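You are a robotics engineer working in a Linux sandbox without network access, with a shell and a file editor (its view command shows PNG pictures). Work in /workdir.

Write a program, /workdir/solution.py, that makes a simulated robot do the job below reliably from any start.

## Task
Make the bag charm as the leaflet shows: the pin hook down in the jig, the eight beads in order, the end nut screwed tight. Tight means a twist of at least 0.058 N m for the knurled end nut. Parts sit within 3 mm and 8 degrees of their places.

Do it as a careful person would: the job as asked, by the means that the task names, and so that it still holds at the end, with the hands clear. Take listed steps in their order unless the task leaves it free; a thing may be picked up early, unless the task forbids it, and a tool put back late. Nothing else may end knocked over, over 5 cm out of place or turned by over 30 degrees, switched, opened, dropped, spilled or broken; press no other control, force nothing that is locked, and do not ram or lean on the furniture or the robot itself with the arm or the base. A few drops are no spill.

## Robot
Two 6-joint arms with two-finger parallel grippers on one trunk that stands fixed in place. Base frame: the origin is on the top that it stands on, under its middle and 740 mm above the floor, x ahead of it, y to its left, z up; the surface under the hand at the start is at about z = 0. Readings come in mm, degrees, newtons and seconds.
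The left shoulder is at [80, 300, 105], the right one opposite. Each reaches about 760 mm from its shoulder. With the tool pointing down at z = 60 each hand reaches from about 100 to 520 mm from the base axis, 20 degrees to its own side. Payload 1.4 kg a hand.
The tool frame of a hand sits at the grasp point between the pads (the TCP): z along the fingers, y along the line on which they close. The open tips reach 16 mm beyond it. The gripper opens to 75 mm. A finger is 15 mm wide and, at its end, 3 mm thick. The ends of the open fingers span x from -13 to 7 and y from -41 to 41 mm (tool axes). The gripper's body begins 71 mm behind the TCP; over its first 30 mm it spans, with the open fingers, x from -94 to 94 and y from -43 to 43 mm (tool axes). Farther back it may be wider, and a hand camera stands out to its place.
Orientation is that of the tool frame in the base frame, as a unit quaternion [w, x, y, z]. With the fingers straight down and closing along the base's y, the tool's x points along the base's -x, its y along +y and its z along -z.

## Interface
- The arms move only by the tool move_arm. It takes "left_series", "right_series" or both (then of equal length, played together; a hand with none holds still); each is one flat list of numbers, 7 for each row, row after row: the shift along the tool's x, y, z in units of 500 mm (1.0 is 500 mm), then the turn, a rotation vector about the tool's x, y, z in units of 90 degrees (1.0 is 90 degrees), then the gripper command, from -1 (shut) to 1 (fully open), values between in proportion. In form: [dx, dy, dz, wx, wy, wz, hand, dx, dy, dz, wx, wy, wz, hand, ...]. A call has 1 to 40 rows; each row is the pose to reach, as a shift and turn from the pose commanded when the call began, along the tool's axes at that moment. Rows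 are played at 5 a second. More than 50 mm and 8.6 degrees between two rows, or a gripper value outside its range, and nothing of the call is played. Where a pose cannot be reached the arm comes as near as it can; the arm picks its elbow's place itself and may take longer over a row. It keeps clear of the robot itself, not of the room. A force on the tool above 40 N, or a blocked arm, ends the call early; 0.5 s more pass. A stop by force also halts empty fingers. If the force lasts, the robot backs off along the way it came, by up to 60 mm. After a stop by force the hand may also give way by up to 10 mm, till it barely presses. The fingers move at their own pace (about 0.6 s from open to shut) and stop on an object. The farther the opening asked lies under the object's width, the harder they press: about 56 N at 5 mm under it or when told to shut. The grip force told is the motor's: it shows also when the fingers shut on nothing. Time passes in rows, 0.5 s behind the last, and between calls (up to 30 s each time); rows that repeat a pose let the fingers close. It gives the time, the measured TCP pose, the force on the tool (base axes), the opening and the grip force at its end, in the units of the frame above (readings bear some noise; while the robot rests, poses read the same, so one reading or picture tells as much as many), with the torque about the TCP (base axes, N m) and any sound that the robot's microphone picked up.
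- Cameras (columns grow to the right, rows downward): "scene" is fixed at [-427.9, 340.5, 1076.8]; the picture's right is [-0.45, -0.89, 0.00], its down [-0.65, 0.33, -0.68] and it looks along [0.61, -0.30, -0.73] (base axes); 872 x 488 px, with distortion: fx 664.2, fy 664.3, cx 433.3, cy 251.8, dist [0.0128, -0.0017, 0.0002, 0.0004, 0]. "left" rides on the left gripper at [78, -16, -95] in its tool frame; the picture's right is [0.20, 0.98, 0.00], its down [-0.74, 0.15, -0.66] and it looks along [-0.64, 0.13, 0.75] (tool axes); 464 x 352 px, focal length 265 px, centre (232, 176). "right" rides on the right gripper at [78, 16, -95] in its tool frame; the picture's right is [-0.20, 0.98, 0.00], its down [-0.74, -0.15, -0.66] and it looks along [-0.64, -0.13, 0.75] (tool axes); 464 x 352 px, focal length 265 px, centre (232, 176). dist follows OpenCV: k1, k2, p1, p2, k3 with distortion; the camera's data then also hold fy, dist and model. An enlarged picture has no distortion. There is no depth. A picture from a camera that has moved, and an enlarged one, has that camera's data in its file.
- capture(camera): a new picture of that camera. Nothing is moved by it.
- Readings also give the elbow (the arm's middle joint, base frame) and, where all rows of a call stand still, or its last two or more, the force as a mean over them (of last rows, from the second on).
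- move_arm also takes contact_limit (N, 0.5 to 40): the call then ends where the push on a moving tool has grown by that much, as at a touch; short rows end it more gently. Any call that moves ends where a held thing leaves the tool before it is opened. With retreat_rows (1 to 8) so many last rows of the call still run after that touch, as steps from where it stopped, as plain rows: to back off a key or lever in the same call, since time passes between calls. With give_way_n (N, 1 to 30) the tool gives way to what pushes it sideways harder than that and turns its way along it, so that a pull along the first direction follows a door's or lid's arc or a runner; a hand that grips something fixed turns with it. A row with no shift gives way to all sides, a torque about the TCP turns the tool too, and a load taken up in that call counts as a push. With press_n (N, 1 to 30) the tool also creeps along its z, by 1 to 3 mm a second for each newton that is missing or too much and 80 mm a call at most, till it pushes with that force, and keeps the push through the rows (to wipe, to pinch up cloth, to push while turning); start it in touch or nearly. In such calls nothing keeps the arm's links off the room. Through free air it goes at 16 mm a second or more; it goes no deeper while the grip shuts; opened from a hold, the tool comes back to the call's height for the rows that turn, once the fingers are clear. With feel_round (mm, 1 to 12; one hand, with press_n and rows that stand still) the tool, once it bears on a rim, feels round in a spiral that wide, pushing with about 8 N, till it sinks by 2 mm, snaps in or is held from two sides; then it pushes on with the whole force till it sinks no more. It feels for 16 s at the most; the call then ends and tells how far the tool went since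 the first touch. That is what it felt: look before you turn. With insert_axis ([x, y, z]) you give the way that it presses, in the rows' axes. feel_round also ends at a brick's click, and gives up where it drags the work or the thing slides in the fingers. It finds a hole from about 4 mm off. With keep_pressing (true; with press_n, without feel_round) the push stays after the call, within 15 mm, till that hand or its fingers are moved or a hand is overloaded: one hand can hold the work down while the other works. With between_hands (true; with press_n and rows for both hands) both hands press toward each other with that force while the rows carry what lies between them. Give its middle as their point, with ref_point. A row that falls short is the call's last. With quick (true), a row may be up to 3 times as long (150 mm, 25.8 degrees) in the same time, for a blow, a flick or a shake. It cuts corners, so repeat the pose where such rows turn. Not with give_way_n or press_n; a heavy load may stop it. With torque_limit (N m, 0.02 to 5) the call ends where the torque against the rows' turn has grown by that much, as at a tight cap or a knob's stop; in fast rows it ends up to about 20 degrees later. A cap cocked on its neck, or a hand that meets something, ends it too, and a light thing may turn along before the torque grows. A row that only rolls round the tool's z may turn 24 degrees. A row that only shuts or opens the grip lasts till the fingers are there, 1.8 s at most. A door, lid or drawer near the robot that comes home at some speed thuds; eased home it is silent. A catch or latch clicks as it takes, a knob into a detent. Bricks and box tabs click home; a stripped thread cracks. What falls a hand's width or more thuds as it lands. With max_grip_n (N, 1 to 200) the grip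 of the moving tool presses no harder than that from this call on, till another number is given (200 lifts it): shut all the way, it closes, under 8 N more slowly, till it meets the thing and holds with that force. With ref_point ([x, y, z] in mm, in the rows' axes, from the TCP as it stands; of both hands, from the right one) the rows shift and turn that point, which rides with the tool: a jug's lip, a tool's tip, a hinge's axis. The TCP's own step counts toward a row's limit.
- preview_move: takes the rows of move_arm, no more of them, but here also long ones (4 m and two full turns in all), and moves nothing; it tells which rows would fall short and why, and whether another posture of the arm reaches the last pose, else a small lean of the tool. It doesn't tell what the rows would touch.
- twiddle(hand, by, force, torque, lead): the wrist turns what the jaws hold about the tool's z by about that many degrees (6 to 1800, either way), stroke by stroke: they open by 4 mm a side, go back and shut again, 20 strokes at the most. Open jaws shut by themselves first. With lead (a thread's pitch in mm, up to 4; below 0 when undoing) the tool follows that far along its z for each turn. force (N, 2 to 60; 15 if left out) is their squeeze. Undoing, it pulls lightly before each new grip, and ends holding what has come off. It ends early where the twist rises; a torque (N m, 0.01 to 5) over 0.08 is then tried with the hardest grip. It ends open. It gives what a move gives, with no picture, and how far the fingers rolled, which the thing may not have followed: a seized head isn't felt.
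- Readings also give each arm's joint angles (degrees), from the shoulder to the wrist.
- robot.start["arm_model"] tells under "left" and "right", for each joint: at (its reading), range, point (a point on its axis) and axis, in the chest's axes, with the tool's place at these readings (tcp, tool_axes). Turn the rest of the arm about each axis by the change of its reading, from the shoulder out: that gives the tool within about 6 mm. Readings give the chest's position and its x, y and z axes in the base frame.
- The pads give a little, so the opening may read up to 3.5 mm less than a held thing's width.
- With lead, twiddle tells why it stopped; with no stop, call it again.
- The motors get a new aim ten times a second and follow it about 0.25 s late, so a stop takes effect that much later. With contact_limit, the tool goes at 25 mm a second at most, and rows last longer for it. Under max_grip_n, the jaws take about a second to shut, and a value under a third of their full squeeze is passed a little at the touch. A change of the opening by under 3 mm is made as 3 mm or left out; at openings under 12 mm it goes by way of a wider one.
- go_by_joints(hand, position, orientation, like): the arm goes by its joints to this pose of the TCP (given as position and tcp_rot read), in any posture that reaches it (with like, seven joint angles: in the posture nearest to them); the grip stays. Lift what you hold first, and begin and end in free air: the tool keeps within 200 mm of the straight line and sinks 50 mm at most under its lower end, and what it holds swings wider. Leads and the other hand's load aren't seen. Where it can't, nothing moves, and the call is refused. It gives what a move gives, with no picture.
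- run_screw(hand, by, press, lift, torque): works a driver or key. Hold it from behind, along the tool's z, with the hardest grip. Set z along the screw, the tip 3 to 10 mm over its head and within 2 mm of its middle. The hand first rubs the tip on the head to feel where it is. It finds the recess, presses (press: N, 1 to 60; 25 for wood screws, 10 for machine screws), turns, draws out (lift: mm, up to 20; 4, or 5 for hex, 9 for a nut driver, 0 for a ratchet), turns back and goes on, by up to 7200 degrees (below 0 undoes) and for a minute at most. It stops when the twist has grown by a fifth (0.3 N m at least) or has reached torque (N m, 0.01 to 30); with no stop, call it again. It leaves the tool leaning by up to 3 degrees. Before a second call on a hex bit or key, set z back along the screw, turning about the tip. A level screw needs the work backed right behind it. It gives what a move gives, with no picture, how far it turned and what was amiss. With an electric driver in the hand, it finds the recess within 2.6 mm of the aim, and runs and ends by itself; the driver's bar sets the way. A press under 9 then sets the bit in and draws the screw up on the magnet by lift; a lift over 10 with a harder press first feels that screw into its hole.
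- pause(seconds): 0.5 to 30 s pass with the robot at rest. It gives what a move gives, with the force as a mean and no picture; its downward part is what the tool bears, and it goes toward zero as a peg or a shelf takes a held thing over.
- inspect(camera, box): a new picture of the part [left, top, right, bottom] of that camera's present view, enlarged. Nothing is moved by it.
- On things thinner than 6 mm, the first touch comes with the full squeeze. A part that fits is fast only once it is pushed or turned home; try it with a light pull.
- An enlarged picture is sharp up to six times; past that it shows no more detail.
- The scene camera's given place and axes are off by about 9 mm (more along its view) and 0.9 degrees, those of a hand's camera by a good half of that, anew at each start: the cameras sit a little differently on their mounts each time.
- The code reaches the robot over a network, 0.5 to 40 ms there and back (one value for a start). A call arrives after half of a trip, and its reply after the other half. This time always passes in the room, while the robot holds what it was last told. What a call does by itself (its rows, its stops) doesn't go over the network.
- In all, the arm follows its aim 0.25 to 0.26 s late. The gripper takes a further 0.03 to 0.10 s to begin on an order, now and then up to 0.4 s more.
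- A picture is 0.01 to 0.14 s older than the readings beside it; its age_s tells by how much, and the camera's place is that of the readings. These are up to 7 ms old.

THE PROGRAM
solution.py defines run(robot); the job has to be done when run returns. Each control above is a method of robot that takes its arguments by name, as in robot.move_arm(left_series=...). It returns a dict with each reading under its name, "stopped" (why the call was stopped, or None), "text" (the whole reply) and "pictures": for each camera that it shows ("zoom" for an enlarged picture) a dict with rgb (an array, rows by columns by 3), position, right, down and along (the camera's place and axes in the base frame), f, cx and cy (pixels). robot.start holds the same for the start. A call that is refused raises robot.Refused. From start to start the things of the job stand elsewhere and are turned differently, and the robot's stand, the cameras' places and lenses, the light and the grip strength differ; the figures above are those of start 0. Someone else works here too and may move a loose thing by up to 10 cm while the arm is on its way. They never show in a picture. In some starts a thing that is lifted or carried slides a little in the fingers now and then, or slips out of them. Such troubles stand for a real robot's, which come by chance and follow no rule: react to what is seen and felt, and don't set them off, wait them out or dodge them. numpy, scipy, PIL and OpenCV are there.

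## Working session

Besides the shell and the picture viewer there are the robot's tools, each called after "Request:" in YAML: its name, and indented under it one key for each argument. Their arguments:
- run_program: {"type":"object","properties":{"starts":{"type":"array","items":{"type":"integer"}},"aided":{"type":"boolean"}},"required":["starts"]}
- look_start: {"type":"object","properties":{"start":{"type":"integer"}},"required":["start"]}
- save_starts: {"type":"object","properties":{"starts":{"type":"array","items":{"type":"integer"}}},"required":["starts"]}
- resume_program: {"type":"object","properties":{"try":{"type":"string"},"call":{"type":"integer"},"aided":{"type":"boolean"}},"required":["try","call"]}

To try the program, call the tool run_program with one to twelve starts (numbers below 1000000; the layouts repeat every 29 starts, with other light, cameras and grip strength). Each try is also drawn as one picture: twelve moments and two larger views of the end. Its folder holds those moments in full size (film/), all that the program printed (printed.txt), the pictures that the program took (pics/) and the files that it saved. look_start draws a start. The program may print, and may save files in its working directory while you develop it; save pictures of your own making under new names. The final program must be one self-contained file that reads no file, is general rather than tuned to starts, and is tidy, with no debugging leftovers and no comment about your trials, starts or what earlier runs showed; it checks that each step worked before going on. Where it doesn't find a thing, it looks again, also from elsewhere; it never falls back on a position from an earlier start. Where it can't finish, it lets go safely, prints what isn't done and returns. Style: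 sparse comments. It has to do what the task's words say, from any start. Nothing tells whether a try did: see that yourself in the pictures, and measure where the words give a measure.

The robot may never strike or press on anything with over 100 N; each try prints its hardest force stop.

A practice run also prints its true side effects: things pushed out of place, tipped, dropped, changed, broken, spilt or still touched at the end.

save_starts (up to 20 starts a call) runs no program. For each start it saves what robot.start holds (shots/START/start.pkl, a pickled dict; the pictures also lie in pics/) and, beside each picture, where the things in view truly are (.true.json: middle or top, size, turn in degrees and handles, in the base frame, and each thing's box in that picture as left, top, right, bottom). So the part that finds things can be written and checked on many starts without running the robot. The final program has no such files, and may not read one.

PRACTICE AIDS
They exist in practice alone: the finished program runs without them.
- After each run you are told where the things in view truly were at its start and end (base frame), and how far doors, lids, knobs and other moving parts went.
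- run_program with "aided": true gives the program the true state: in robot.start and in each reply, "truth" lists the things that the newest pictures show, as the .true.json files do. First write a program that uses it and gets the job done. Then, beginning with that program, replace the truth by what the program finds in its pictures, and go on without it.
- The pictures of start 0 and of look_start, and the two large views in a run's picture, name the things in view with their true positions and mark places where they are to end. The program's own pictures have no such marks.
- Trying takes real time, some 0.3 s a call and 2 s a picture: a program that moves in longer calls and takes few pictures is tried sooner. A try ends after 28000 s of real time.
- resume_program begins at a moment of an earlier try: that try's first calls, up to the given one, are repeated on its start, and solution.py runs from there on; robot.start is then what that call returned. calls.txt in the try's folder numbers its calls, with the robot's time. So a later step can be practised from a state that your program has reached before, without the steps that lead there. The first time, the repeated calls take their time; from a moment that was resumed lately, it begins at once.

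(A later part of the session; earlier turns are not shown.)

```bash
cd /workdir && cat src/job.py
```

```text
# ---------------------------------------------------------------- handling

GRIP = 25
SLOT = Raised(JIG, -JIG_TOP)


def refit(bench, part, views):
    """Corrects a resting part's pose by the close-ups taken on the way to it."""
    kind, view = part.kind, views[-1]
    fit = search(view, kind.shape, [part.pose], 8 / len(views), [4, 4, 4, 0.03, 0.03, 0.03])
    if fit is None or fit.score < 0.2:
        raise Trouble(f"the {kind.name} part is not where it was")
    if unit(view.eye - fit.p)[2] < 0.3 and kind is not PIN:
        part.p = Fit(views[-1:], kind.shape, (fit.p, part.R), [8, 8, 8, 0.01, 0.01, 0.02]).p
    elif len(views) == 1 and kind is not PIN:
        part.p, part.R = settle(bench, view, kind, fit.pose)
    else:
        fit = Fit(views, kind.shape, fit.pose, [2, 2, 0.4, 0.01, 0.01, 0.02], prior=part.pose)
        part.p, part.R = fit.p, fit.R if kind is PIN else part.R


def take(bench, grasp):
    arm, part = grasp.arm, grasp.part
    p, R = grasp.tool(*part.pose)
    bench.travel(arm, arm.reach(p - LIFT * R[:, 2], R)[0], grip=grasp.opening)
    views = []
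    for back in (15, 0):
        views.append(bench.close_up(arm, *((part.at(15), 50) if part.kind is PIN else (part.p, 24))))
        refit(bench, part, views)
        p, R = grasp.tool(*part.pose)
        arm.go(p - back * R[:, 2], R)
    arm.set_grip(0, max_grip_n=GRIP)
    if not grasp.holds():
        arm.set_grip(grasp.opening)
        arm.back_off(RETREAT)
        raise Trouble(f"the fingers did not shut on the {part.kind.name} part")
    grasp.note(*part.pose)
    grasp.home, bench.grasp = arm.pose, grasp
    bench.remove(part)
    arm.shift(lift_from(arm, p))
    check_held(grasp)


def check_held(grasp):
    if not grasp.holds():
        raise Trouble(f"the {grasp.part.kind.name} part is not in the fingers")


def release(bench, grasp, pose):
    arm, part = grasp.arm, grasp.part
    arm.set_grip(grasp.width + 10)
    arm.load, (part.p, part.R) = arm.load[:0], pose
    bench.remove(part)
    bench.add(part)
    arm.back_off(RETREAT)


def carry(bench, grasp, goal):
    """Takes the held part to the first place of its goal; gives the axes and the last place."""
    found = goal(grasp)
    if found is None:
        raise Trouble(f"the {grasp.part.kind.name} part sits badly in the fingers")
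    _, R, first, last = found
    way = first - grasp.held()[0]
    if norm(way[:2]) < 20 and way[2] > 0:
        grasp.arm.shift(way[2] * UP)
    bench.travel(grasp.arm, grasp.arm.reach(*grasp.tool(first, R))[0], 15.0)
    check_held(grasp)
    return R, last


def put_down(bench, grasp, goal):
    R, place = carry(bench, grasp, goal)
    grasp.bring(place, R, tries=2)
    release(bench, grasp, (place, R))
    bench.grasp = None


def watches(bench, arm, target):
    eye, axes = arm.camera_pose(arm.joints)
    return (norm(target - eye) < 460 and angle_between(target - eye, axes[:, 2]) < 30 * DEG
            and bench.sight(eye, target, [bench.other(arm)], bench.charm(), 12.0) > 0.05)


def anchored_view(bench, camera, middle, radius, shape, pose):
    """A close-up, slid so that a thing at rest shows where it is known to be; None if that is not seen."""
    view = bench.close_up(camera, middle, radius)
    spread = [8, 8, 3, 0.003, 0.003, 0.003] if shape is SLOT else [8, 8, 0.1, 0.003, 0.003, 0.02]
    fit = search(view, shape, [pose], 10, spread, axes_along(unit(pose[0] - view.eye)), grain=0.3)
    if fit is None or fit.score < 0.25:
        return None
    view.slide(pose[0] - fit.p)
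    return view


def spot_held(view, grasp, shape, guesses, swung=True):
    """Fits the held part near one of these poses; it may have slid and swung between the pads."""
    p, R = grasp.arm.pose
    pads = p + 12 * R[:, 2]
    for reach, swings in ((7, [0]), (12, np.arange(-32, 33, 8) if swung else [0])):
        turns = [turn(swing * DEG * R[:, 1]) for swing in swings]
        poses = [(pads + swing @ (place - pads), swing @ axes) for swing in turns for place, axes in guesses]
        fit = search(view, shape, poses, reach, [5, 5, 5] + [0.08 if swung else 0.03] * 3, grain=0.3, count=4)
        if fit and fit.score > 0.45:
            break
    return fit if fit and fit.score > 0.27 else None


def asideness(way, rays):
    return np.max([np.abs(np.sin(bearing(way) - bearing(ray))) for ray in rays] or [0], 0)


def measure(bench, grasp, middle, radius, anchor):
    """Sees the held part beside an anchor at rest in two views that agree, and notes its pose."""
    arm, observer, kind = grasp.arm, bench.other(grasp.arm), grasp.part.kind
    shape, pose, closing = SHANK if kind is PIN else kind.shape, grasp.held(), arm.pose[1][:, 1]
    sights, tried = [], []

    def merit(way):
        aside = asideness(way, [ray for _, _, ray in sights[:1]])
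        behind_finger = np.maximum(np.abs(way @ closing) - 0.7, 0) * (kind is not PIN)
        repeated = sum(np.maximum(way @ other - 0.85, 0) for other in tried)
        return 3 * np.minimum(aside, 0.85) - 2 * np.abs(way[:, 2] - 0.3) - 8 * (behind_finger + repeated)

    check_held(grasp)
    for attempt in range(7):
        camera = observer if attempt else arm
        if attempt > 1:
            bench.look(middle, merit, (240, 300, 370, 440), bench.charm(), 12.0)
        elif attempt and not watches(bench, observer, middle):
            continue
        tried.append(unit(camera.camera_pose(camera.joints)[0] - middle))
        view = anchored_view(bench, camera, middle, radius, *anchor)
        fit = view and spot_held(view, grasp, shape, [pose] + [grasp.held()] * bool(sights), kind is PIN or not sights)
        if not fit or (kind is not PIN and fit.shown < 0.4 and attempt < 4):
            continue
        ray = unit(view.eye - fit.p)
        sights.append((view, fit, ray))
        pose = (fit if kind is PIN else max((fit for _, fit, _ in sights), key=lambda fit: fit.evidence)).pose
        for other_view, other_fit, other_ray in sights[:-1]:
            skew = abs((fit.p - other_fit.p) @ unit(np.cross(ray, other_ray)))
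            if asideness(ray, [other_ray]) > 0.5 and skew < (3.0 if kind is PIN else 1.5) + 0.5 * max(attempt - 2, 0):
                views, p = [other_view, view], meeting_point([other_view.eye, view.eye], [other_ray, ray])
                pose = Fit(views, shape, (p, pose[1]), [2, 2, 2, 0.03, 0.03, 0.03], reach=0.9).pose
                pose = (pose[0], rolled(views, pose).R) if kind is PIN else pose
                grasp.note(*pose)
                return pose
    raise Trouble(f"the held {kind.name} part was not seen from two sides")


def beside_pin(bench, grasp):
    """Whether a camera shows the pin running past the held bead and not into it."""
    kind, (p, R) = grasp.part.kind, grasp.held()
    below = rod(-kind.height / 2 - 22, -kind.height / 2 - 2, 0.5)
    for arm in bench.arms.values():
        if arm is grasp.arm or watches(bench, arm, p):
            view = bench.close_up(arm, p - 10 * UP, 36)
            bead = spot_held(view, grasp, kind.shape, [(p, R)])
            wire = bead and search(view, below, [(bead.p, bench.pin.R)], 16, [5, 5, 5, 0.03, 0.03, 0.03], grain=0.3)
            if wire and wire.score > 0.5 and abs((wire.p - bead.p) @ unit(np.cross(UP, view.eye - p))) > 6:
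                return True
    return False


def squared(kind, held, R):
    """The axes that a held part is to take: R, or for a round one the nearest with that axis."""
    if kind.square or kind is PIN:
        return R
    return turn(np.cross(held[:, 2], R[:, 2])) @ held


def align(bench, grasp, goal, place, R, *what):
    """Brings the held part to a pose beside an anchor, by sight; gives its axes."""
    kind, off = grasp.part.kind, np.inf
    for attempt in range(7):
        R = squared(kind, grasp.held()[1], R)
        if norm(rotvec(R @ grasp.held()[1].T)) > 12 * DEG:
            R = carry(bench, grasp, goal)[0]
        grasp.bring(place, R)
        p, axes = measure(bench, grasp, *what)
        off = norm(across(p - place, R[:, 2])) + 0.25 * norm(rotvec(axes @ squared(kind, axes, R).T)) / DEG
        if off < 1.0 + 0.2 * attempt and abs((p - place) @ R[:, 2]) < 2:
            return squared(kind, axes, R)
    raise Trouble(f"the {kind.name} part stays {off:.1f} mm off its line")


def lower(grasp, places, R, step=3.0):
    """Takes the held part down through the places; tells whether nothing was in its way."""
    for place in places:
        grasp.bring(place, R, step=step, tries=1)
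        if (grasp.held()[0] - place)[2] > 3.5:
            return False
    return True


def sweep(grasp, centre, yaw):
    """Turns the hand about the vertical through centre."""
    start = bearing((grasp.arm.aimed_pose[1] @ grasp.R)[:, 0])
    angle = wrap(yaw - start)
    yaws = start + np.linspace(0, angle, int(abs(angle) / (8 * DEG)) + 2)
    grasp.arm.play(grasp.arm.reach(*grasp.tool(centre, spin(2, yaws)))[0])


# --------------------------------------------------------------- the charm

def charm_anchor(bench, height, depth):
    """The charm's shape from depth under a height upward, and its pose about that height."""
    pin, low = bench.pin, height - depth
    shapes = [Stack(levels)] if (levels := bench.levels(low)) else []
    if bench.charm()[-1].kind is not NUT:
        low = max(low, bench.stack_top())
        shapes += [Raised(POINT, PIN_TIP)] + [rod(low, PIN_TIP - 10, 0.5)] * bool(low < PIN_TIP - 12)
    return Raised(Group(*shapes), -height), (pin.at(height), pin.R)


def anchor_under(bench, kind, place):
    """The shape and pose of what shows of the charm just under a part at this place."""
    pin, middle = bench.pin, (place - bench.pin.p)[2]
    top = middle - kind.height / 2
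    levels = [(shape, z) for shape, z in bench.levels(top - 24) if z < top]
    return Raised(Stack(levels + [(kind.shape, middle)], len(levels)), -top), (pin.at(top), pin.R)


def confirm(bench, part, least=0.25):
    """Whether a part shows in its place on the charm."""
    kind, tried = part.kind, []
    middle, shape = (part.p + 15 * UP, SHANK) if kind is PIN else (part.p, kind.shape)
    anchor = anchor_under(bench, kind, part.p) if len(bench.charm()) > 2 else (SLOT, seat_of(bench, PIN))
    for arm in [*bench.arms.values(), None, None]:
        if arm is None:
            arm = bench.look(middle, lambda way: slanting(tried)(way) - 2 * way[:, 2], (240, 300), bench.charm(), 15.0)
        elif not watches(bench, arm, middle):
            continue
        tried.append(unit(arm.camera_pose(arm.joints)[0] - middle))
        view = anchored_view(bench, arm, middle, 36, *anchor)
        poses = upright_poses(kind, part.p) if kind.square else [part.pose]
        fit = view and search(view, shape, poses, 3, [1, 1, 0.1, 0.02, 0.02, 0.04], axes_along(tried[-1]), grain=0.3)
        if fit and fit.score > least and norm(fit.p - part.p) < (3.5 if kind is NUT else 2):
            return fit
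    return None


def gauged_view(bench, arm, middle, radius):
    """A close-up whose camera is placed and turned by one of the jig; None if the jig does not show."""
    p, R = seat_of(bench, PIN)
    gauge = anchored_view(bench, arm, p - 12 * UP, 60, SLOT, (p, R))
    if gauge is None:
        return None
    jig = Fit([gauge], SLOT, (p, R), [3, 3, 3, 0.03, 0.03, 0.03])
    view, swing = bench.close_up(arm, middle, radius), R @ jig.R.T
    view.slide(p + swing @ (gauge.eye - jig.p) - view.eye)
    view.axes = swing @ view.axes
    return view


def charm_views(bench, middle, radius):
    """Yields gauged close-ups of the charm from across the slot, each from another side."""
    slot, tried = bench.jig[1][:, 0], []

    def merit(way):
        return 3 * np.minimum(asideness(way, [slot]), 0.85) + slanting(tried)(way) - way[:, 2]

    for _ in range(4):
        arm = bench.look(bench.pin.at(55), merit, (300, 370), bench.charm(), 15.0)
        tried.append(unit(arm.camera_pose(arm.joints)[0] - bench.pin.p))
        view = gauged_view(bench, arm, middle, radius)
        if view:
            yield view


def stance(bench, allowed=1.8):
    """The pose of the pin, which can lean along the slot; None if it does not show.

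    A tip that is farther off than allowed is looked at twice.
    """
    pin, shape, views = bench.pin, charm_anchor(bench, 0.0, 0.0)[0], []
    leans = turn(np.arange(-24, 25, 1.5)[:, None] * DEG * bench.jig[1][:, 1])
    poses = [(pin.p + 19 * (lean[:, 2] - UP), lean @ pin.R) for lean in leans]
    for view in charm_views(bench, pin.at(70), 88):
        fit = search(view, shape, poses, 2, [1, 0.3, 0.4, 0.0003, 0.1, 0.02], bench.jig[1], grain=0.7, others=views)
        if fit and fit.score > 0.25:
            if views or norm((fit.p + PIN_TIP * fit.R[:, 2] - pin.p)[:2]) < allowed:
                return fit.pose
            views.append(view)
    return None


def nudge(bench, grasp, anchor, pose, wanted):
    """Takes hold of a part of the charm that has this pose and sets it to the wanted one."""
    arm, (p, R) = grasp.arm, grasp.tool(*pose)
    bench.travel(arm, arm.reach(p - 30 * R[:, 2], R)[0], 12.0, grip=grasp.opening)
    arm.go(p, R, step=6.0)
    view = anchored_view(bench, arm, pose[0], 30, *anchor)
    error = arm.camera_pose(arm.joints)[0] - view.eye if view else 0
    grasp.bring(pose[0] + error, pose[1])
    arm.set_grip(0, max_grip_n=GRIP)
    grasp.bring(wanted[0] + error, wanted[1], step=3.0, tries=2)
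    arm.set_grip(grasp.opening)
    arm.back_off(RETREAT)


def square_up(bench, cube):
    """Turns the cube on the charm square to the jig, less what tightening will turn it."""
    wanted, allowed = (bench.jig[1], 4.0) if bench.tight else (bench.jig[1] @ spin(2, 2.5 * DEG), 2.5)
    shape = Stack([(part.kind.shape, (part.p - cube.p)[2]) for part in bench.charm() if part.p[2] >= cube.p[2]], 1)
    for attempt in range(4):
        fits = (search(view, shape, upright_poses(cube.kind, cube.p), 4, [2, 2, 0.4, 0.01, 0.01, 0.2], grain=0.3)
                for view in charm_views(bench, cube.p, 25))
        fit = next((fit for fit in fits if fit and fit.score > 0.25), None)
        if fit is None:
            raise Trouble("the cube does not show on the charm")
        off = wrap(bearing(fit.R[:, 0]) - bearing(wanted[:, 0]), np.pi / 2)
        cube.R = spin(2, off) @ wanted
        grasp = abs(off) > (allowed + 0.5 * attempt) * DEG and plan(bench, cube, lambda grasp: (slant_merit(grasp),))
        if not grasp:
            return
        nudge(bench, grasp, (shape, cube.pose), cube.pose, (cube.p, wanted))
    raise Trouble("the cube does not stay square")


def straighten(bench):
    """Stands the pin upright if it leans, and squares the cube on it."""
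    pin, top = bench.pin, bench.charm()[-1]
    part = top if top.kind is NUT else pin
    height = (top.p - pin.p)[2] if top.kind is NUT else max(PIN_TIP - 12, bench.stack_top() + 8.5)
    for allowed in (1.8, 2.0, 2.3, 2.6):
        pose = stance(bench, allowed)
        if pose is None:
            raise Trouble("the pin does not show in the jig")
        p, R = pose
        if norm((p + PIN_TIP * R[:, 2] - pin.p)[:2]) < allowed:
            cube = next((part for part in bench.charm() if part.kind.square), None)
            return cube and square_up(bench, cube)
        grasp, yaws = crown_grasp(bench, part, pin.at(height))
        grasp.opening, crown, upright = 36.0, p + height * R[:, 2], spin(2, yaws[len(yaws) // 2])
        anchor = charm_anchor(bench, height, 35)[0], (crown, R)
        nudge(bench, grasp, anchor, (crown, axes_along(R[:, 2]) @ upright), (pin.at(height), upright))
    raise Trouble("the pin leans in the jig")


def nut_gap(bench, arm, expected):
    """The gap under the nut on the pin, as the arm's camera shows it; None if it does not."""
    top = bench.stack_top()
    place = bench.pin.at(top + expected + NUT.height / 2)
    view = anchored_view(bench, arm, place - 4 * UP, 26, *anchor_under(bench, NUT, place))
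    fit = view and search(view, NUT.shape, [(place, bench.pin.R)], 7, [3, 3, 0.3, 0.03, 0.03, 0.03],
                          axes_along(unit(place - view.eye)), grain=0.3)
    if not fit or fit.score < 0.3:
        return None
    seen = meeting_point([view.eye, place], [unit(fit.p - view.eye), UP])
    return expected + (seen - place)[2] if norm((seen - place)[:2]) < 1.2 else None


# ----------------------------------------------------------------- the job

NUT_RESTS = 4.2     # the gap under the nut before its thread takes
PITCH = 0.5
NUT_GRIP = 32       # N; at this squeeze the pads slip on the nut at well over twice the twist that counts as tight
WRIST_FRICTION, TIGHT_TWIST = 0.06, 0.11    # N m; the twist that is asked for is 0.058


def locate(bench, kind):
    """A loose part of this kind, just seen from near."""
    near = None
    for _ in range(4):
        loose = [part for part in bench.parts if part.kind is kind and not part.placed]
        part = max(loose, key=lambda part: abs(part.R[2, 2])) if loose and near is None else find_part(bench, kind, near)
        if examine(bench, part):
            return part
        near = part.p
        bench.remove(part)
    raise Trouble(f"a {kind.name} part was not found")


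def restage(bench, part):
    """Puts an awkward part down anew, going nearer to the robot's own guard if there is no other way."""
    staging = onto_table(bench, part)
    for daring in (0.0, 12.0, 24.0, 40.0):
        bench.daring = daring
        grasp = plan(bench, part, staging, anyhow=True)
        if grasp:
            take(bench, grasp)
            return put_down(bench, grasp, staging)
        for arm in bench.arms.values():
            bench.park(arm)
    raise Trouble(f"the {part.kind.name} part cannot be reached")


def fetch(bench, kind, goal):
    """Picks a part up so that it can reach its goal."""
    for _ in range(5):
        bench.daring = 0.0
        if kind is PIN:
            find_pin(bench)
        part = bench.pin if kind is PIN else locate(bench, kind)
        grasp = plan(bench, part, goal)
        if grasp:
            take(bench, grasp)
            return grasp
        restage(bench, part)
    raise Trouble(f"the {kind.name} part could not be set right")


def seat_of(bench, kind):
    """The pose of the next part on the charm."""
    if kind is PIN:
        return bench.jig[0] + JIG_TOP * UP, bench.jig[1]
    return bench.pin.at(bench.stack_top() + kind.height / 2 + (kind is NUT) * NUT_RESTS / 2), bench.pin.R


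def leave(bench, grasp, pose):
    """Lets go of a part on the charm and checks that it is there."""
    release(bench, grasp, pose)
    if not confirm(bench, grasp.part):
        raise Trouble(f"the {grasp.part.kind.name} part is not in its place")
    bench.grasp = None


def stand_pin(bench):
    goal = into_jig(bench)
    grasp = fetch(bench, PIN, goal)
    R, seat = carry(bench, grasp, goal)
    for _ in range(4):
        R = align(bench, grasp, goal, seat + (5 - HOOK_END) * UP, R, seat + 18 * UP, 36, (SLOT, seat_of(bench, PIN)))
        if lower(grasp, seat + np.array([[22], [15], [8], [-0.5]]) * UP, R):
            grasp.part.placed = True
            leave(bench, grasp, (seat, R))
            return straighten(bench)
    raise Trouble("the hook does not go into the slot")


def over_tip(bench, grasp, goal, R):
    """Lines the held part up just over the pin's tip; gives its axes."""
    pin, half = bench.pin, grasp.part.kind.height / 2
    for gap in (12, 5):
        R = align(bench, grasp, goal, pin.at(PIN_TIP + gap + half), R, pin.at(PIN_TIP + 4), 30, charm_anchor(bench, PIN_TIP, 40))
    return R


def lift_off(bench, grasp):
    """Raises a part that is held at the jig until it is clear of the slot or the pin."""
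    kind, p = grasp.part.kind, grasp.held()[0]
    clear = JIG_TOP + (8 - HOOK_END if kind is PIN else PIN_TIP + 15 + kind.height / 2)
    if norm((p - bench.jig[0])[:2]) < 30 and p[2] < clear:
        grasp.arm.shift((clear - p[2]) * UP)


def thread(bench, kind):
    pin, (seat, _) = bench.pin, seat_of(bench, kind)
    goal = onto_pin(bench, kind, (seat - pin.p)[2] + 1)
    grasp = fetch(bench, kind, goal)
    R, last = carry(bench, grasp, goal)
    through = pin.at(PIN_TIP - min(8 + kind.height / 2, PIN_TIP - (seat - pin.p)[2] - 1))
    for _ in range(4):
        R = over_tip(bench, grasp, goal, R)
        if lower(grasp, [pin.at(PIN_TIP + kind.height / 2 - 6), through], R) and not beside_pin(bench, grasp):
            break
        lift_off(bench, grasp)
    else:
        raise Trouble(f"the {kind.name} bead does not go on the pin")
    grasp.part.placed = True
    bench.make_room(grasp.arm, grasp.arm.reach(*grasp.tool(np.linspace(through, last, 4), R))[0], 8)
    grasp.bring(last, R, step=6.0, tries=1)
    leave(bench, grasp, (seat, R))
    if kind.square:
        straighten(bench)


def start_nut(bench):
    """Sets the nut on the pin and gives it a first turn under a light push."""
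    rest = bench.pin.at(bench.stack_top() + NUT_RESTS + NUT.height / 2)
    goal = onto_thread(bench, rest - 2 * UP)
    grasp = fetch(bench, NUT, goal)
    arm, R = grasp.arm, carry(bench, grasp, goal)[0]
    for _ in range(4):
        R = over_tip(bench, grasp, goal, R)
        lower(grasp, [rest + 3 * UP, rest], R, 2.0)
        grasp.part.placed = True    # the thread may have caught, and lifting the nut would then pull the pin out
        gaps = (nut_gap(bench, camera, NUT_RESTS) for camera in (arm, bench.other(arm))
                if camera is arm or watches(bench, camera, rest))
        gap = next((gap for gap in gaps if gap is not None), NUT_RESTS)
        if gap < NUT_RESTS + 3:
            break
        grasp.part.placed = False
        lift_off(bench, grasp)
    else:
        raise Trouble("the nut does not go on the pin")
    p, axes = arm.aimed_pose
    centre, yaws = p + axes @ grasp.p - (gap - NUT_RESTS + 2) * UP, clear_turns(bench, grasp, rest - 2 * UP)
    if len(yaws):
        bench.make_room(arm, arm.reach(*grasp.tool(centre, spin(2, yaws)))[0], 10)
        sweep(grasp, centre, yaws[-1])
    leave(bench, grasp, seat_of(bench, NUT))
    straighten(bench)


def sound_out(bench, grasp, yaws):
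    """Swings the open hand over the nut; gives where the seated nut's middle is for this arm, and the arm's sag."""
    arm, top, errors, sags = grasp.arm, bench.stack_top(), [], []
    above = grasp.part.p + 22 * UP
    anchor = anchor_under(bench, NUT, grasp.part.p)
    bench.park(bench.other(arm), arm.reach(*grasp.tool(above, spin(2, yaws)))[0])
    bench.travel(arm, arm.reach(*grasp.tool(above, spin(2, yaws[-1])))[0], 12.0, grip=grasp.opening)
    for yaw in np.linspace(yaws[-1], yaws[0], 4):
        sweep(grasp, above, yaw)
        sags.append(arm.aimed_pose[0] - arm.pose[0])
        view = anchored_view(bench, arm, bench.pin.at(top), 28, *anchor)
        if view:
            seen = Fit([view], *anchor, [8, 8, 8, 0.02, 0.02, 0.02]).p
            errors.append(arm.camera_pose(arm.joints)[0] - view.eye + seen - anchor[1][0])
    if len(errors) < 3:
        raise Trouble("the top of the charm was not seen")
    return bench.pin.at(top + NUT.height / 2) + np.mean(errors, 0), np.mean(sags, 0)


def grip_nut(grasp, place, yaw):
    """Shuts the fingers on the nut alone, going higher where they meet the wider bead under it."""
    for rise in (0, 2, 4):
        grasp.bring(place + rise * UP, spin(2, yaw), step=6.0, tolerance=1.2, tries=2)
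        grasp.arm.set_grip(0, max_grip_n=NUT_GRIP)
        if NUT.width - 4 < grasp.arm.opening < NUT.width + 0.5:
            return rise
        grasp.arm.set_grip(grasp.opening)
    raise Trouble("the fingers do not shut on the nut")


def has_stalled(gaps, stride, turns):
    """Whether the nut has all but stopped sinking over so many turns; gaps has one entry, or None, for each stroke."""
    count = int(turns / stride) + 2
    seen = [(number, gap) for number, gap in enumerate(gaps[-count:]) if gap is not None]
    return len(gaps) >= count and len(seen) >= 0.8 * count and np.polyfit(*zip(*seen), 1)[0] > -0.3 * PITCH * stride


def screw(bench):
    """Runs the nut down stroke by stroke until it sits on the beads and the pads slip on it under a rise in twist."""
    nut = bench.charm()[-1]
    grasp, yaws = crown_grasp(bench, nut, nut.p)
    arm, (seated, sag) = grasp.arm, sound_out(bench, grasp, yaws)
    gap, stride = NUT_RESTS / 2, (yaws[0] - yaws[-1]) / (2 * np.pi)
    gaps, free, seating = [], [], [0.0] * 3
    for stroke in range(int(20 / stride)):
        gaps.append(nut_gap(bench, arm, gap))
        gap = gap if gaps[-1] is None else max(gaps[-1], 0.0)
        twist = np.mean(seating[-3:]) - np.median(free + [WRIST_FRICTION] * 2)
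        if gap < 1.3 and has_stalled(gaps, stride, 1.0 if twist > TIGHT_TWIST else 4.0):
            bench.tight, nut.p = True, bench.pin.at(bench.stack_top() + NUT.height / 2)
            return arm.shift(RETREAT * UP)
        if gaps[-4:] == [None] * 4 or has_stalled(gaps, stride, 5):
            break
        seated = seated + grip_nut(grasp, seated + gap * UP, yaws[0]) * UP / 2
        centre = seated + sag + gap * UP
        sweep(grasp, centre - min(2 + 0.2 * stroke, 4) * (gap > NUT_RESTS - 1) * UP, yaws[-1])
        (seating if gap < 1.3 else free).append(arm.twist(3 if gap < 1.3 else 1))
        arm.set_grip(grasp.opening)
        sweep(grasp, centre, yaws[0])
    raise Trouble("the nut does not run down the thread")


def let_go(bench):
    """Empties the hands and backs them off; a part that is not on the charm is put down."""
    grasp = bench.grasp
    if grasp and len(grasp.arm.load):
        arm, part = grasp.arm, grasp.part
        if part.placed or arm.opening < 0.8:
            return release(bench, grasp, grasp.held())
        grasp.width = arm.opening
        lift_off(bench, grasp)
        first, second = [onto_table(bench, part), back_home][::-1 if part.kind is PIN else 1]
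        try:
            return put_down(bench, grasp, first)
        except Trouble:
            check_held(grasp)
            return put_down(bench, grasp, second)
    for arm in bench.arms.values():
        if arm.grip < 20:
            arm.set_grip(30)
        if bench.clearance(arm, arm.joints) < 12:
            arm.back_off(25)


def recover(bench):
    """After a mishap: frees the hands, stands the pin upright and finds the part that was handled last."""
    let_go(bench)
    part = bench.grasp and bench.grasp.part
    there = None
    if part:
        bench.remove(part)
        if norm((part.p - bench.jig[0])[:2]) < 70:
            there = Pin(seat_of(bench, PIN)) if part.kind is PIN else Part(part.kind, seat_of(bench, part.kind))
            there.placed = True
            bench.add(there)
    try:
        for arm in bench.arms.values():
            bench.park(arm)
        if bench.charm() and (there is not bench.pin or stance(bench)):
            straighten(bench)
        if there and confirm(bench, there, 0.36):
            part = there = None
    finally:
        bench.remove(there)
    if part and part.kind is PIN:
        find_pin(bench, part.at(60) * [1, 1, 0])
    elif part:
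        find_part(bench, part.kind, part.p * [1, 1, 0] + 10 * UP)
    bench.grasp = None


def take_stock(bench):
    survey(bench)
    for kind in [KINDS[name] for name in ORDER] + [NUT]:
        if sum(part.kind is kind for part in bench.parts) < kind.count:
            hunt(bench, kind, bench.views, None, 3)


def steps_left(bench):
    """What is still to do, as names and actions."""
    steps = [("the pin", stand_pin)]
    steps += [(f"the {name} bead", lambda bench, name=name: thread(bench, KINDS[name])) for name in ORDER]
    steps += [("setting the nut on", start_nut)]
    first = [("finding the things", take_stock)] * (bench.clutter is None)
    return first + steps[len(bench.charm()):] + [("screwing the nut tight", screw)] * (not bench.tight)


def work(bench):
    """Does the steps in order and tries again after mishaps; gives the last mishap if it gives up."""
    mishaps, upset = [], False
    while True:
        steps = steps_left(bench)
        bench.setbacks = mishaps.count(len(steps))
        try:
            if upset:
                recover(bench)
                upset = False
            elif steps:
                steps[0][1](bench)
            else:
                return straighten(bench)
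        except Exception as mishap:
            upset = True
            mishaps.append(len(steps))
            if bench.setbacks >= 9 or len(mishaps) > 40:
                return mishap


def finish(bench):
    mishap = work(bench)
    for action in [let_go] * 2 * bool(mishap) + [lambda bench, arm=arm: bench.park(arm) for arm in bench.arms.values()]:
        try:
            action(bench)
        except Trouble as trouble:
            print("A hand could not be drawn back:", trouble)
    if mishap:
        print(f"Not done: {', '.join(name for name, _ in steps_left(bench)) or 'standing the pin upright'} ({mishap}).")
    else:
        print("The charm is made.")
```

```bash
cd /workdir && cat src/kin.py src/world.py src/scene.py
```

```text
"""Makes the beaded bag charm: pin into the jig, eight beads in order, end nut tight.

Lengths are in mm and angles in radians, unless a name or a call says degrees.
"""
import itertools
import re

import cv2
import numpy as np
from scipy import ndimage
from scipy.optimize import least_squares
from scipy.spatial.transform import Rotation

SIDE = {"left": 1, "right": -1}
DOWN = np.diag([-1.0, 1.0, -1.0])
X, Y, UP = np.eye(3)
DEG = np.pi / 180


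class Trouble(Exception):
    """A step did not work."""


# ---------------------------------------------------------------- geometry

def spin(axis, angle):
    angle = np.asarray(angle, float)
    i, j = (axis + 1) % 3, (axis + 2) % 3
    R = np.zeros(angle.shape + (3, 3))
    R[..., axis, axis] = 1
    R[..., i, i] = R[..., j, j] = np.cos(angle)
    R[..., j, i] = np.sin(angle)
    R[..., i, j] = -np.sin(angle)
    return R


def norm(v):
    return np.linalg.norm(v, axis=-1)


def unit(v):
    v = np.asarray(v, float)
    return v / np.maximum(norm(v), 1e-9)[..., None]


def turn(vector):
    return Rotation.from_rotvec(vector).as_matrix()


def rotvec(R):
    return Rotation.from_matrix(R).as_rotvec()


def across(v, direction):
    return v - (v @ direction) * direction


def meeting_point(eyes, rays):
    flat = [np.eye(3) - np.outer(ray, ray) for ray in rays]
    return np.linalg.solve(sum(flat), sum(P @ eye for P, eye in zip(flat, eyes)))


def wrap(angle, period=2 * np.pi):
    return (angle + period / 2) % period - period / 2


def bearing(v):
    return np.arctan2(v[..., 1], v[..., 0])


def angle_between(a, b):
    return np.arccos(np.clip(np.sum(unit(a) * unit(b), -1), -1, 1))


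def axes_along(z):
    """The least turn that brings the vertical to z."""
    axis = np.cross(UP, z)
    return turn((unit(axis) if norm(axis) > 1e-9 else X) * angle_between(UP, z))


def orient(heading, tilt):
    """Tool axes: the closing line level, the fingers leaning ahead by tilt."""
    return spin(2, heading) @ spin(1, -np.asarray(tilt)) @ DOWN


def grid(*ranges):
    return [g.ravel() for g in np.meshgrid(*ranges, indexing="ij")]


# -------------------------------------------------------------- kinematics

UPPER_ARM = np.array([0, 0, 264.0])
FOREARM = np.array([245.0, 0, 60])
WRIST = np.array([0, 0, -74.0])
HAND = np.array([-44, 0, -166.3])


def shoulder(side):
    return np.array([60.0, 300.0 * SIDE[side], 105.0])


def chain(side, q):
    """Shoulder, elbow, wrist, wrist centre and TCP, and the tool's axes."""
    q = np.moveaxis(np.asarray(q, float), -1, 0)
    R = spin(2, q[0])
    points = [shoulder(side) + R @ (20 * X)]
    for pitch, link in ((q[1], UPPER_ARM), (q[2] - np.pi / 2, FOREARM), (q[3] - np.pi / 2, WRIST)):
        R = R @ spin(1, pitch)
        points.append(points[-1] + R @ link)
    R = R @ spin(0, -q[4]) @ spin(2, -q[5])
    points.append(points[-1] + R @ HAND)
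    return np.stack(points, -2), R @ DOWN


def fk(side, q):
    points, R = chain(side, q)
    return points[..., 4, :], R


def ik(side, p, R):
    """Joint angles for a pose, and their least distance from a limit in degrees."""
    R = R @ DOWN
    c = p - R @ HAND - shoulder(side)
    yaw = bearing(c)
    M = spin(2, -yaw) @ R
    pitch = np.arctan2(M[..., 0, 2], M[..., 2, 2])
    x = norm(c[..., :2]) - 20 - WRIST[2] * np.sin(pitch)
    z = c[..., 2] - WRIST[2] * np.cos(pitch)
    upper, fore = norm(UPPER_ARM), norm(FOREARM)
    stretch = (x * x + z * z - upper ** 2 - fore ** 2) / (2 * upper * fore)
    bend = np.arccos(np.clip(stretch, -1, 1))
    lean = np.arctan2(x, z) - np.arctan2(fore * np.sin(bend), upper + fore * np.cos(bend))
    elbow = bend + np.arctan2(FOREARM[2], FOREARM[0])
    q = np.stack([yaw, lean, elbow, pitch + np.pi - lean - elbow,
                  np.arcsin(np.clip(M[..., 1, 2], -1, 1)), -np.arctan2(M[..., 1, 0], M[..., 1, 1])], -1)
    return q, joint_room(q)


def joint_room(q):
    low, high = np.array([[-148, -88, 24, -88, -88, -118], [148, 118, 175, 88, 88, 118]])
    return np.minimum(q / DEG - low, high - q / DEG).min(-1)


def gravity_load(side, q):
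    """Rough torque of the arm's weight about each joint, in N m."""
    points, R = chain(side, q)
    q = np.asarray(q)
    across = spin(2, q[..., 0]) @ Y
    wrist_axis = -spin(2, q[..., 0]) @ spin(1, q[..., 1:4].sum(-1) - np.pi) @ X
    axes = [across, across, across, wrist_axis, R[..., 2]]
    P = np.moveaxis(points, -2, 0)
    masses = [(1.4, (P[0] + P[1]) / 2), (1.0, (P[1] + P[2]) / 2), (0.45, (P[2] + P[3]) / 2),
              (0.4, P[3] + R @ [0, 0, 20]), (0.6, P[3] + R @ [8, 0, 90])]
    load = [sum(m * np.sum(np.cross(c - P[min(j, 3)], -UP) * axes[j], -1) for m, c in masses[j:])
            for j in range(5)]
    return 9.81e-3 * np.stack([0 * load[0]] + load, -1)


# --------------------------------------------------------------- obstacles

LEAFLET_WIDTH, LEAFLET_LENGTH, LEAFLET_LEAN = 420.0, 297.0, 27 * DEG
# the camera mast and the arms' feet, as rods with a radius
POSTS = [(0 * UP, 40 * UP, 52), (0 * UP, np.array([-90.0, 0, 700]), 36)]
POSTS += [(shoulder(side) * [1, 1, 0], shoulder(side), 48) for side in SIDE]


def hand_spheres(side, opening):
    """The gripper as rows of x, y, z and radius in the tool's axes."""
    finger = [(14.4, (-3.5, 0.5, 4.4), 1.6), (10, (-7, -1, 4.6), 1.9), (5, (-11.5, -3.5, 4.6), 2.2),
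              (-1, (-16, -6, 4.3), 2.6), (-8, (-20, -8, 3.5), 3.5), (-17, (-23, -10, 2), 6),
              (-30, (-30, -15, 0), 9), (-48, (-44, -23, -2), 13), (-64, (-84, -63, -33, -3), 13)]
    rows = [(x, s * (opening / 2 + r), z, r) for z, xs, r in finger for x in xs for s in (-1, 1)]
    rows += [(x, y, -86, 19) for x in (-77, -55, -33, -11) for y in (-26, 0, 26)]
    rows += [(-44, 0, -120, 34), (-44, 0, -166, 42), (85, -17 * SIDE[side], -104, 17),
             (50, -11 * SIDE[side], -110, 11), (15, -7 * SIDE[side], -115, 11)]
    return np.array(rows, float)


def arm_spheres(points, R, hand):
    """Centres and radii of spheres that cover an arm: the hand's, those of the wrist's motor, and ten on the links."""
    upper, fore, wrist = np.moveaxis(np.diff(points[..., :4, None, :], axis=-3), -3, 0)
    outward = unit(np.cross(wrist, np.cross(upper, fore)))
    centres = [points[..., 4:, :] + hand[:, :3] @ np.swapaxes(R, -1, -2),
               points[..., 3:4, :] + np.array([[42], [72]]) * outward - 0.05 * wrist]
    radii = [hand[:, 3], [34, 34]]
    for link, shares, radius in ((2, (0, 0.5), 44), (1, (0, 0.2, 0.4, 0.6, 0.8), 44), (0, (0.3, 0.55, 0.8), 38)):
        a, b = points[..., link:link + 1, :], points[..., link + 1:link + 2, :]
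        centres.append(a + np.array(shares)[:, None] * (b - a))
        radii.append([radius] * len(shares))
    return np.concatenate(centres, -2), np.concatenate(radii)


def to_box(points, centre, yaw, half):
    d = np.abs((points - centre) @ spin(2, yaw)) - half
    return norm(np.maximum(d, 0)) + np.minimum(d.max(-1), 0)


def to_rod(points, a, b, radius):
    along = np.clip((points - a) @ (b - a) / max((b - a) @ (b - a), 1e-9), 0, 1)
    return norm(points - a - along[..., None] * (b - a)) - radius


def to_feet(points):
    plates = [to_box(points, shoulder(side) * [1, 1, 0], 0.0, np.array([37, 102, 20])) for side in SIDE]
    return np.min(plates + [to_rod(points, *post) for post in POSTS], 0)


def to_leaflet(points, foot, yaw):
    """The leaflet's lower edge runs along its x through foot; it leans back toward its y."""
    x, y, z = np.moveaxis((points - foot) @ spin(2, yaw), -1, 0)
    d = np.stack([z * np.sin(LEAFLET_LEAN) - y * np.cos(LEAFLET_LEAN), np.abs(x) - LEAFLET_WIDTH / 2,
                  z - LEAFLET_LENGTH * np.cos(LEAFLET_LEAN)], -1)
    return norm(np.maximum(d, 0)) + np.minimum(d.max(-1), 0)


def find_path(start, goal, clearance, margin):
    """Joint-space corners of a short way that keeps the margin, except near its ends."""
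    ends = clearance(np.array([start, goal])) - 1.0

    def clear(a, b):
        q = np.linspace(a, b, int(np.abs(b - a).sum() / (3 * DEG)) + 2)
        allowed = np.minimum(ends[0] + 150 * np.abs(q - start).max(1), ends[1] + 150 * np.abs(q - goal).max(1))
        return np.all(clearance(q) >= np.minimum(margin, allowed))

    def raised(q, by):
        return np.clip(q + by * np.array([0, -1.0, 0.2, 0.3, 0, 0]), [-9, -1.2, 0.6, -1.4, -9, -9], [9, 9, 2.9, 1.4, 9, 9])

    ways = [[]]
    for by in np.array([6, 12, 20, 30, 45]) * DEG:
        ways += [[raised((start + goal) / 2, by)], [raised(start, by), raised(goal, by)]]
    rng = np.random.default_rng(0)
    for spread in np.linspace(10, 45, 300) * DEG:
        vias = np.array([start, goal]) + rng.normal(0, spread, (2, 6)) * [0.6, 1, 1, 1, 0.6, 0.6]
        vias = raised(vias, spread)
        if joint_room(vias).min() > 5:
            ways += [list(vias[:1]), list(vias[1:]), list(vias)]
    for vias in ways:
        path = [start] + vias + [goal]
        if all(clear(a, b) for a, b in zip(path, path[1:])):
            return path
    raise Trouble("no clear way for the arm")


# --------------------------------------------------------------- the bench

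class Part:
    def __init__(self, kind, pose):
        self.kind, (self.p, self.R) = kind, pose
        self.placed = False

    @property
    def pose(self):
        return self.p, self.R

    def spheres(self):
        return np.array([[0, 0, 0, 0.6 * max(self.kind.width, self.kind.height)]])

    def distance(self, points):
        x, y, z = np.moveaxis((points - self.p) @ self.R, -1, 0)
        half = self.kind.width / 2
        if self.kind.square:
            return to_box(np.stack([x, y, z], -1), 0, 0.0, half)
        d = np.stack([np.hypot(x, y) - half + 2, np.abs(z) - self.kind.height / 2 + 2], -1)
        return norm(np.maximum(d, 0)) + np.minimum(d.max(-1), 0) - 2


class Pin(Part):
    def __init__(self, pose):
        super().__init__(PIN, pose)

    def spheres(self):
        return np.array([(0, 0, z, 9) for z in np.arange(-19, PIN_TIP, 16)])

    def at(self, z):
        return self.p + z * self.R[:, 2]

    def distance(self, points):
        hook = to_box((points - self.p) @ self.R, -12.5 * UP, 0.0, np.array([8.8, 6, 15.5]))
        return np.minimum(hook, to_rod(points, self.p, self.at(PIN_TIP), 1.5))


def to_fixture(points, pose, boxes):
    """Distance to boxes (x, y, half length, half width, height) that stand on the table."""
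    local = (points - pose[0]) @ pose[1]
    return np.min([to_box(local, np.array([x, y, 0]), 0.0, np.array(half)) for x, y, *half in boxes], 0)


BOARD_BOXES = [(0, 0, 85, 60, 10)] + [(x, y, 1.5, 1.5, 16) for x in (-55, 0, 55) for y in (-30, 30)]
CLUTTER_TOP = 85.0
WALL = 535.0        # how far behind the jig the wall runs, on the leaflet's side
JIG_BOXES = [(0, 0, 40, 25, JIG_TOP), (0, 0, 62, 13, 3), (-51, 0, 5, 5, 6), (51, 0, 5, 5, 6)]
REST_BOXES = [(0, 0, 65, 20, 6), (-50, 0, 5, 20, 25), (50, 0, 5, 20, 25)]


def coarse_spheres(side, q):
    centres, radii = arm_spheres(*chain(side, q), hand_spheres(side, 75))
    keep = (radii > 8) | (np.arange(len(radii)) % 5 == 0)
    return centres[..., keep, :], radii[keep]


def leeway(arm, q, other=None, daring=0.0):
    """How far the arm is from where the robot's own guard, going by the motors' angles, would halt it."""
    centres, radii = coarse_spheres(arm.side, q)
    hand, reach = centres[..., :-10, :], radii[:-10] - daring
    gaps = [to_rod(centres, *post) - radii - 16 for post in POSTS[:2]] + [to_feet(hand) - reach - 16]
    gaps += [to_rod(hand, *post) - reach - 28 for post in POSTS[2:]]
    gaps.append((norm(hand[..., None, :] - centres[..., None, -3:, :]) - radii[-3:]).min(-1) - reach - 10)
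    column = shoulder(arm.side) * [1, -1, 1]
    gaps.append(to_rod(centres, column, column + 180 * UP, 40) - radii - 48)
    if other:
        others, sizes = coarse_spheres(other.side, other.joints)
        gaps.append((norm(centres[..., None, :] - others) - sizes).min(-1) - radii - 52)
    return np.concatenate(gaps, -1).min(-1)


class Bench:
    """The cameras, the arms and what is known of the things on the table."""

    def __init__(self, robot):
        self.robot = robot
        self.arms = {side: Arm(robot, side) for side in SIDE}
        self.scene = FixedCamera(robot.start["pictures"]["scene"])
        self.cameras = [self.scene] + list(self.arms.values())
        self.tables = {}
        for camera in self.cameras:
            self.note_table(camera, robot.start["pictures"][camera.side]["rgb"])
        self.leaflet, self.leaflet_doubt = None, 70.0
        self.boards, self.jig, self.rest, self.clutter = [], None, None, None
        self.pin, self.parts, self.views = None, [], []
        self.grasp, self.tight, self.daring = None, False, 0.0
        self.setbacks, self.rng = 0, np.random.default_rng(0)

    def whim(self, count=None):
        """Noise on merits that grows with the setbacks in a step, so that it is not tried the same way again."""
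        return self.rng.normal(0, 0.08 * min(max(self.setbacks - 1, 0), 4), count)

    def other(self, arm):
        return self.arms["left" if arm.side == "right" else "right"]

    def add(self, part):
        if part.kind is PIN:
            self.pin = part
        else:
            self.parts.append(part)

    def remove(self, part):
        self.pin = None if part is self.pin else self.pin
        self.parts = [other for other in self.parts if other is not part]

    def charm(self):
        """The parts that are in place, from the pin up."""
        return [part for part in [self.pin] + self.parts if part is not None and part.placed]

    def stack_top(self):
        """How far up the pin the beads reach."""
        return COLLAR + sum(part.kind.height for part in self.charm()[1:] if part.kind is not NUT)

    def levels(self, low):
        """The shapes and heights of the collar and the parts on the pin that reach above low."""
        parts = [(part.kind, (part.p - self.pin.p)[2]) for part in self.charm()[1:]]
        return [(DISC, 0.0)] * bool(low < COLLAR) + [(kind.shape, z) for kind, z in parts if z + kind.height / 2 > low]

    def note_table(self, camera, rgb):
        colour = table_colour(rgb)
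        if colour is not None:
            self.tables.setdefault(camera.side, []).append(colour)

    def make_view(self, camera, picture):
        seen = self.tables.get(camera.side) or sum(self.tables.values(), [])
        view = View(camera, picture, np.median(seen, 0))
        view.hands = [(arm, view.joints if arm is camera else arm.joints, arm.opening) for arm in self.arms.values()]
        view.update()
        return view

    def capture(self, camera):
        picture = self.robot.capture(camera=camera.side)["pictures"][camera.side]
        self.note_table(camera, picture["rgb"])
        return self.make_view(camera, picture)

    def zoom(self, camera, uv, factor):
        size = np.array(self.robot.start["pictures"][camera.side]["rgb"].shape[1::-1])
        half = size / (2 * np.clip(factor, 1, 6))
        uv = np.clip(uv, half, size - half)
        box = np.r_[uv - half, uv + half].round(2).tolist()
        return self.make_view(camera, self.robot.inspect(camera=camera.side, box=box)["pictures"]["zoom"])

    def close_up(self, camera, place, radius):
        """An enlarged picture of what lies within radius of a place."""
        picture = self.robot.start["pictures"][camera.side]
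        eye, axes = camera.camera_pose(camera.joints)
        v = (place - eye) @ axes
        uv = v[:2] / v[2] * picture["f"] + [picture["cx"], picture["cy"]]
        return self.zoom(camera, uv, len(picture["rgb"]) / 2 / (radius * picture["f"] * norm(v) / v[2] ** 2))

    def hidden(self, view):
        """The pixels in which the robot or the leaflet may show."""
        mask = paint_hull(view, leaflet_points(*self.leaflet, self.leaflet_doubt / 2))
        for arm, q, opening in view.hands:
            mask |= paint_spheres(view, *arm.spheres(q, opening))
        for a, b, radius in POSTS:
            mask |= paint_spheres(view, np.linspace(a, b, int(norm(b - a) / 25) + 2), np.full(99, radius))
        if view.camera is self.scene:
            dark = cv2.blur(view.rgb[..., 0], (5, 5)) < 0.6 * np.exp(view.table[0])
            size = int(view.f / 35)
            mask |= cv2.dilate(cv2.erode(dark.astype(np.uint8), np.ones((size, size))), np.ones((2 * size,) * 2)) > 0
        return mask

    def fixtures(self):
        found = [(board, BOARD_BOXES) for board in self.boards] + [(self.jig, JIG_BOXES), (self.rest, REST_BOXES)]
        return [(pose, boxes) for pose, boxes in found if pose is not None]

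    def ground(self, p):
        """The level of what lies under a point."""
        under = [boxes[0][4] for pose, boxes in self.fixtures() if to_fixture(p * [1, 1, 0], pose, boxes[:1]) < 0]
        return max(under, default=0.0)

    def distance(self, points, without=()):
        """From points to the nearest thing that is not an arm."""
        foot, yaw = self.leaflet
        slide = spin(2, yaw) @ X * self.leaflet_doubt
        d = [to_leaflet(points, foot + s * slide, yaw) - self.leaflet_doubt / 4 for s in (-1, 1)]
        d = np.min(d + [to_feet(points), points[..., 2] - (CLUTTER_TOP if self.clutter is None else 0)], 0)
        if self.jig is not None:
            centre, R = self.jig
            d = np.minimum(d, WALL - (points - centre) @ R[:, 1] * np.sign((foot - centre) @ R[:, 1]))
        low = points[..., 2] < 90
        for pose, boxes in self.fixtures():
            if not any(pose is thing for thing in without):
                near = low & (norm(points - pose[0]) < 190)
                d[near] = np.minimum(d[near], to_fixture(points[near], pose, boxes))
        if self.clutter is not None and not any(self.clutter is thing for thing in without):
            d = np.minimum(d, np.hypot(Mosaic.at(self.clutter, points), np.maximum(points[..., 2] - CLUTTER_TOP, 0)))
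        for thing in self.parts + [self.pin]:
            if thing is not None and not any(thing is other for other in without):
                near = norm(points - thing.p) < (260 if thing is self.pin else 90)
                d[near] = np.minimum(d[near], thing.distance(points[near]))
        return d

    def clearance(self, arm, q, opening=None, without=()):
        """The least gap between the arm and anything else: as it is, or empty at the given opening."""
        if opening is None:
            hand = np.r_[hand_spheres(arm.side, max(arm.opening, arm.grip)), arm.load]
        else:
            hand = hand_spheres(arm.side, opening)
        centres, radii = arm_spheres(*arm.links(q), hand)
        room = (self.distance(centres[..., :-3, :], without) - 1.15 * radii[:-3]).min(-1)
        other = None if any(self.other(arm) is thing for thing in without) else self.other(arm)
        if other:
            bulky = (radii > 8) | (np.arange(len(radii)) % 5 == 0)
            room = np.minimum(room, (self.to_arm(other, centres[..., bulky, :]) - radii[bulky]).min(-1) - 15)
        for refused in arm.refused:
            room = np.minimum(room, 8 * (np.abs(q - refused).max(-1) / DEG - 4))
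        return np.minimum(room, 4 * leeway(arm, q, other, self.daring))

    def to_arm(self, arm, points, q=None):
        centres, radii = arm.spheres(arm.joints if q is None else q, arm.opening)
        bulky = (radii > 5) | (np.arange(len(radii)) % 5 == 0)
        return (norm(points[..., None, :] - centres[bulky]) - radii[bulky]).min(-1)

    def sight(self, eyes, target, arms, without=(), skip=5.0):
        """How clear the lines from eyes to the target are: the least gap beside them, per distance from it."""
        steps = skip + np.array([0, 3, 7, 12, 20, 30, 45, 60, 80, 100, 125, 150, 180, 220, 270, 330, 400, 480])
        steps = np.minimum(steps, norm(eyes - target)[..., None] - 40)
        points = target + unit(eyes - target)[..., None, :] * steps[..., None]
        gaps = np.min([self.distance(points, without)] + [self.to_arm(arm, points) for arm in arms], 0)
        return (gaps / np.minimum(steps, 60)).min(-1)

    def make_room(self, arm, q, margin):
        """Parks the other arm if it is in the way of these joint angles, or of any in a row of them."""
        if (self.clearance(arm, q) < np.minimum(self.clearance(arm, q, without=[self.other(arm)]), margin)).any():
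            self.park(self.other(arm), q)

    def travel(self, arm, q, margin=22.0, **options):
        """Takes the arm to these joint angles; the other arm gives way if it has to."""
        self.make_room(arm, q, margin)
        try:
            path = find_path(arm.joints, q, lambda qs: self.clearance(arm, qs), margin)
        except Trouble:
            self.park(self.other(arm), q)
            path = find_path(arm.joints, q, lambda qs: self.clearance(arm, qs), margin / 2)
        arm.follow(path[1:], **options)

    def polar_pose(self, arm, inward, radius, height, swing, tilt):
        """Joints for a pose given about the shoulder (degrees), drawn in until it is clear; or None."""
        direction = -SIDE[arm.side] * inward * DEG
        radii = np.arange(radius, 130, -20.0)
        points = shoulder(arm.side) * [1, 1, 0] + radii[:, None] * (spin(2, direction) @ X) + height * UP
        q, room = arm.reach(points, orient(direction - SIDE[arm.side] * swing * DEG, tilt * DEG))
        good = np.flatnonzero((room > 4) & (self.clearance(arm, q) > 18))
        return q[good[0]] if len(good) else None

    def park(self, arm, others_goal=None):
        """Folds the arm beside its foot, or else stretches it away, clear of where the other arm is to go."""
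        other = self.other(arm)
        goals = np.reshape([] if others_goal is None else others_goal, (-1, 6))
        for radius, inward in itertools.product((190, 370), (-60, -80, -30, 0, 30, 60, -110, 90)):
            q = self.polar_pose(arm, inward, radius, 190, 0, 15 if radius < 300 else 25)
            if q is None:
                continue
            centres, radii = arm.spheres(q, arm.opening)
            if all((self.to_arm(other, centres, goal) - radii).min() > 65 for goal in goals):
                if np.abs(q - arm.joints).max() > 3 * DEG:
                    arm.follow(find_path(arm.joints, q, lambda qs: self.clearance(arm, qs), 22)[1:])
                return
        if len(goals) and leeway(other, goals, arm, self.daring).min() < min(-10, leeway(other, goals, None, self.daring).min()):
            other.refused.append(goals[-1])
            raise Trouble("the arms are in each other's way")

    def viewpoint(self, arm, target, merit, ranges, without, skip):
        """The merit of the best place for the arm's camera, how clear the sight is there, and its joint angles."""
        heading, tilt, far = grid(np.arange(0, 360, 10) * DEG, np.arange(-20, 75, 10) * DEG, ranges)
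        R, other = orient(heading, tilt), self.other(arm)
        busy = len(other.load) > 0
        place, axes = arm.camera_in_tool()
        way = R @ unit(axes @ [0, -0.15, 1])
        eye = target - far[:, None] * way
        q, room = arm.reach(eye - R @ place, R)
        keep = (room > 6) & ((eye - R @ place)[:, 2] > 60)
        keep[keep] = self.clearance(arm, q[keep], 75, [] if busy else [other]) > 22
        if not keep.any():
            return -np.inf, -1, None
        q, eye, far, way = q[keep], eye[keep], far[keep], way[keep]
        clear = np.minimum(self.sight(eye, target, [other] * busy, without, skip), 0.15)
        score = merit(-way) + 8 * clear - far / 700 - 0.15 * np.abs(q - arm.joints).max(1) + self.whim(len(q))
        return score.max(), clear[score.argmax()], q[score.argmax()]

    def look(self, target, merit, ranges=(190, 240, 300, 370), without=(), skip=5.0):
        """Points an empty hand's camera at the target from the direction with most merit; gives that arm."""
        options = {}
        for arm in sorted(self.arms.values(), key=lambda arm: abs(norm((target - shoulder(arm.side))[:2]) - 300)):
            if not len(arm.load) and all(clear < 0.1 for _, clear, _ in options.values()):
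                options[arm] = self.viewpoint(arm, target, merit, ranges, without, skip)
        arm = max(options, key=lambda arm: options[arm][0])
        (_, clear, q), other = options[arm], self.other(arm)
        if q is None:
            raise Trouble("no place to look from")
        if self.sight(arm.camera_pose(q)[0], target, [other], without, skip) < clear - 0.01:
            self.park(other, q)
        if np.abs(q - arm.joints).max() > 4 * DEG or arm.grip < 70:
            self.travel(arm, q, grip=75)
        return arm
```

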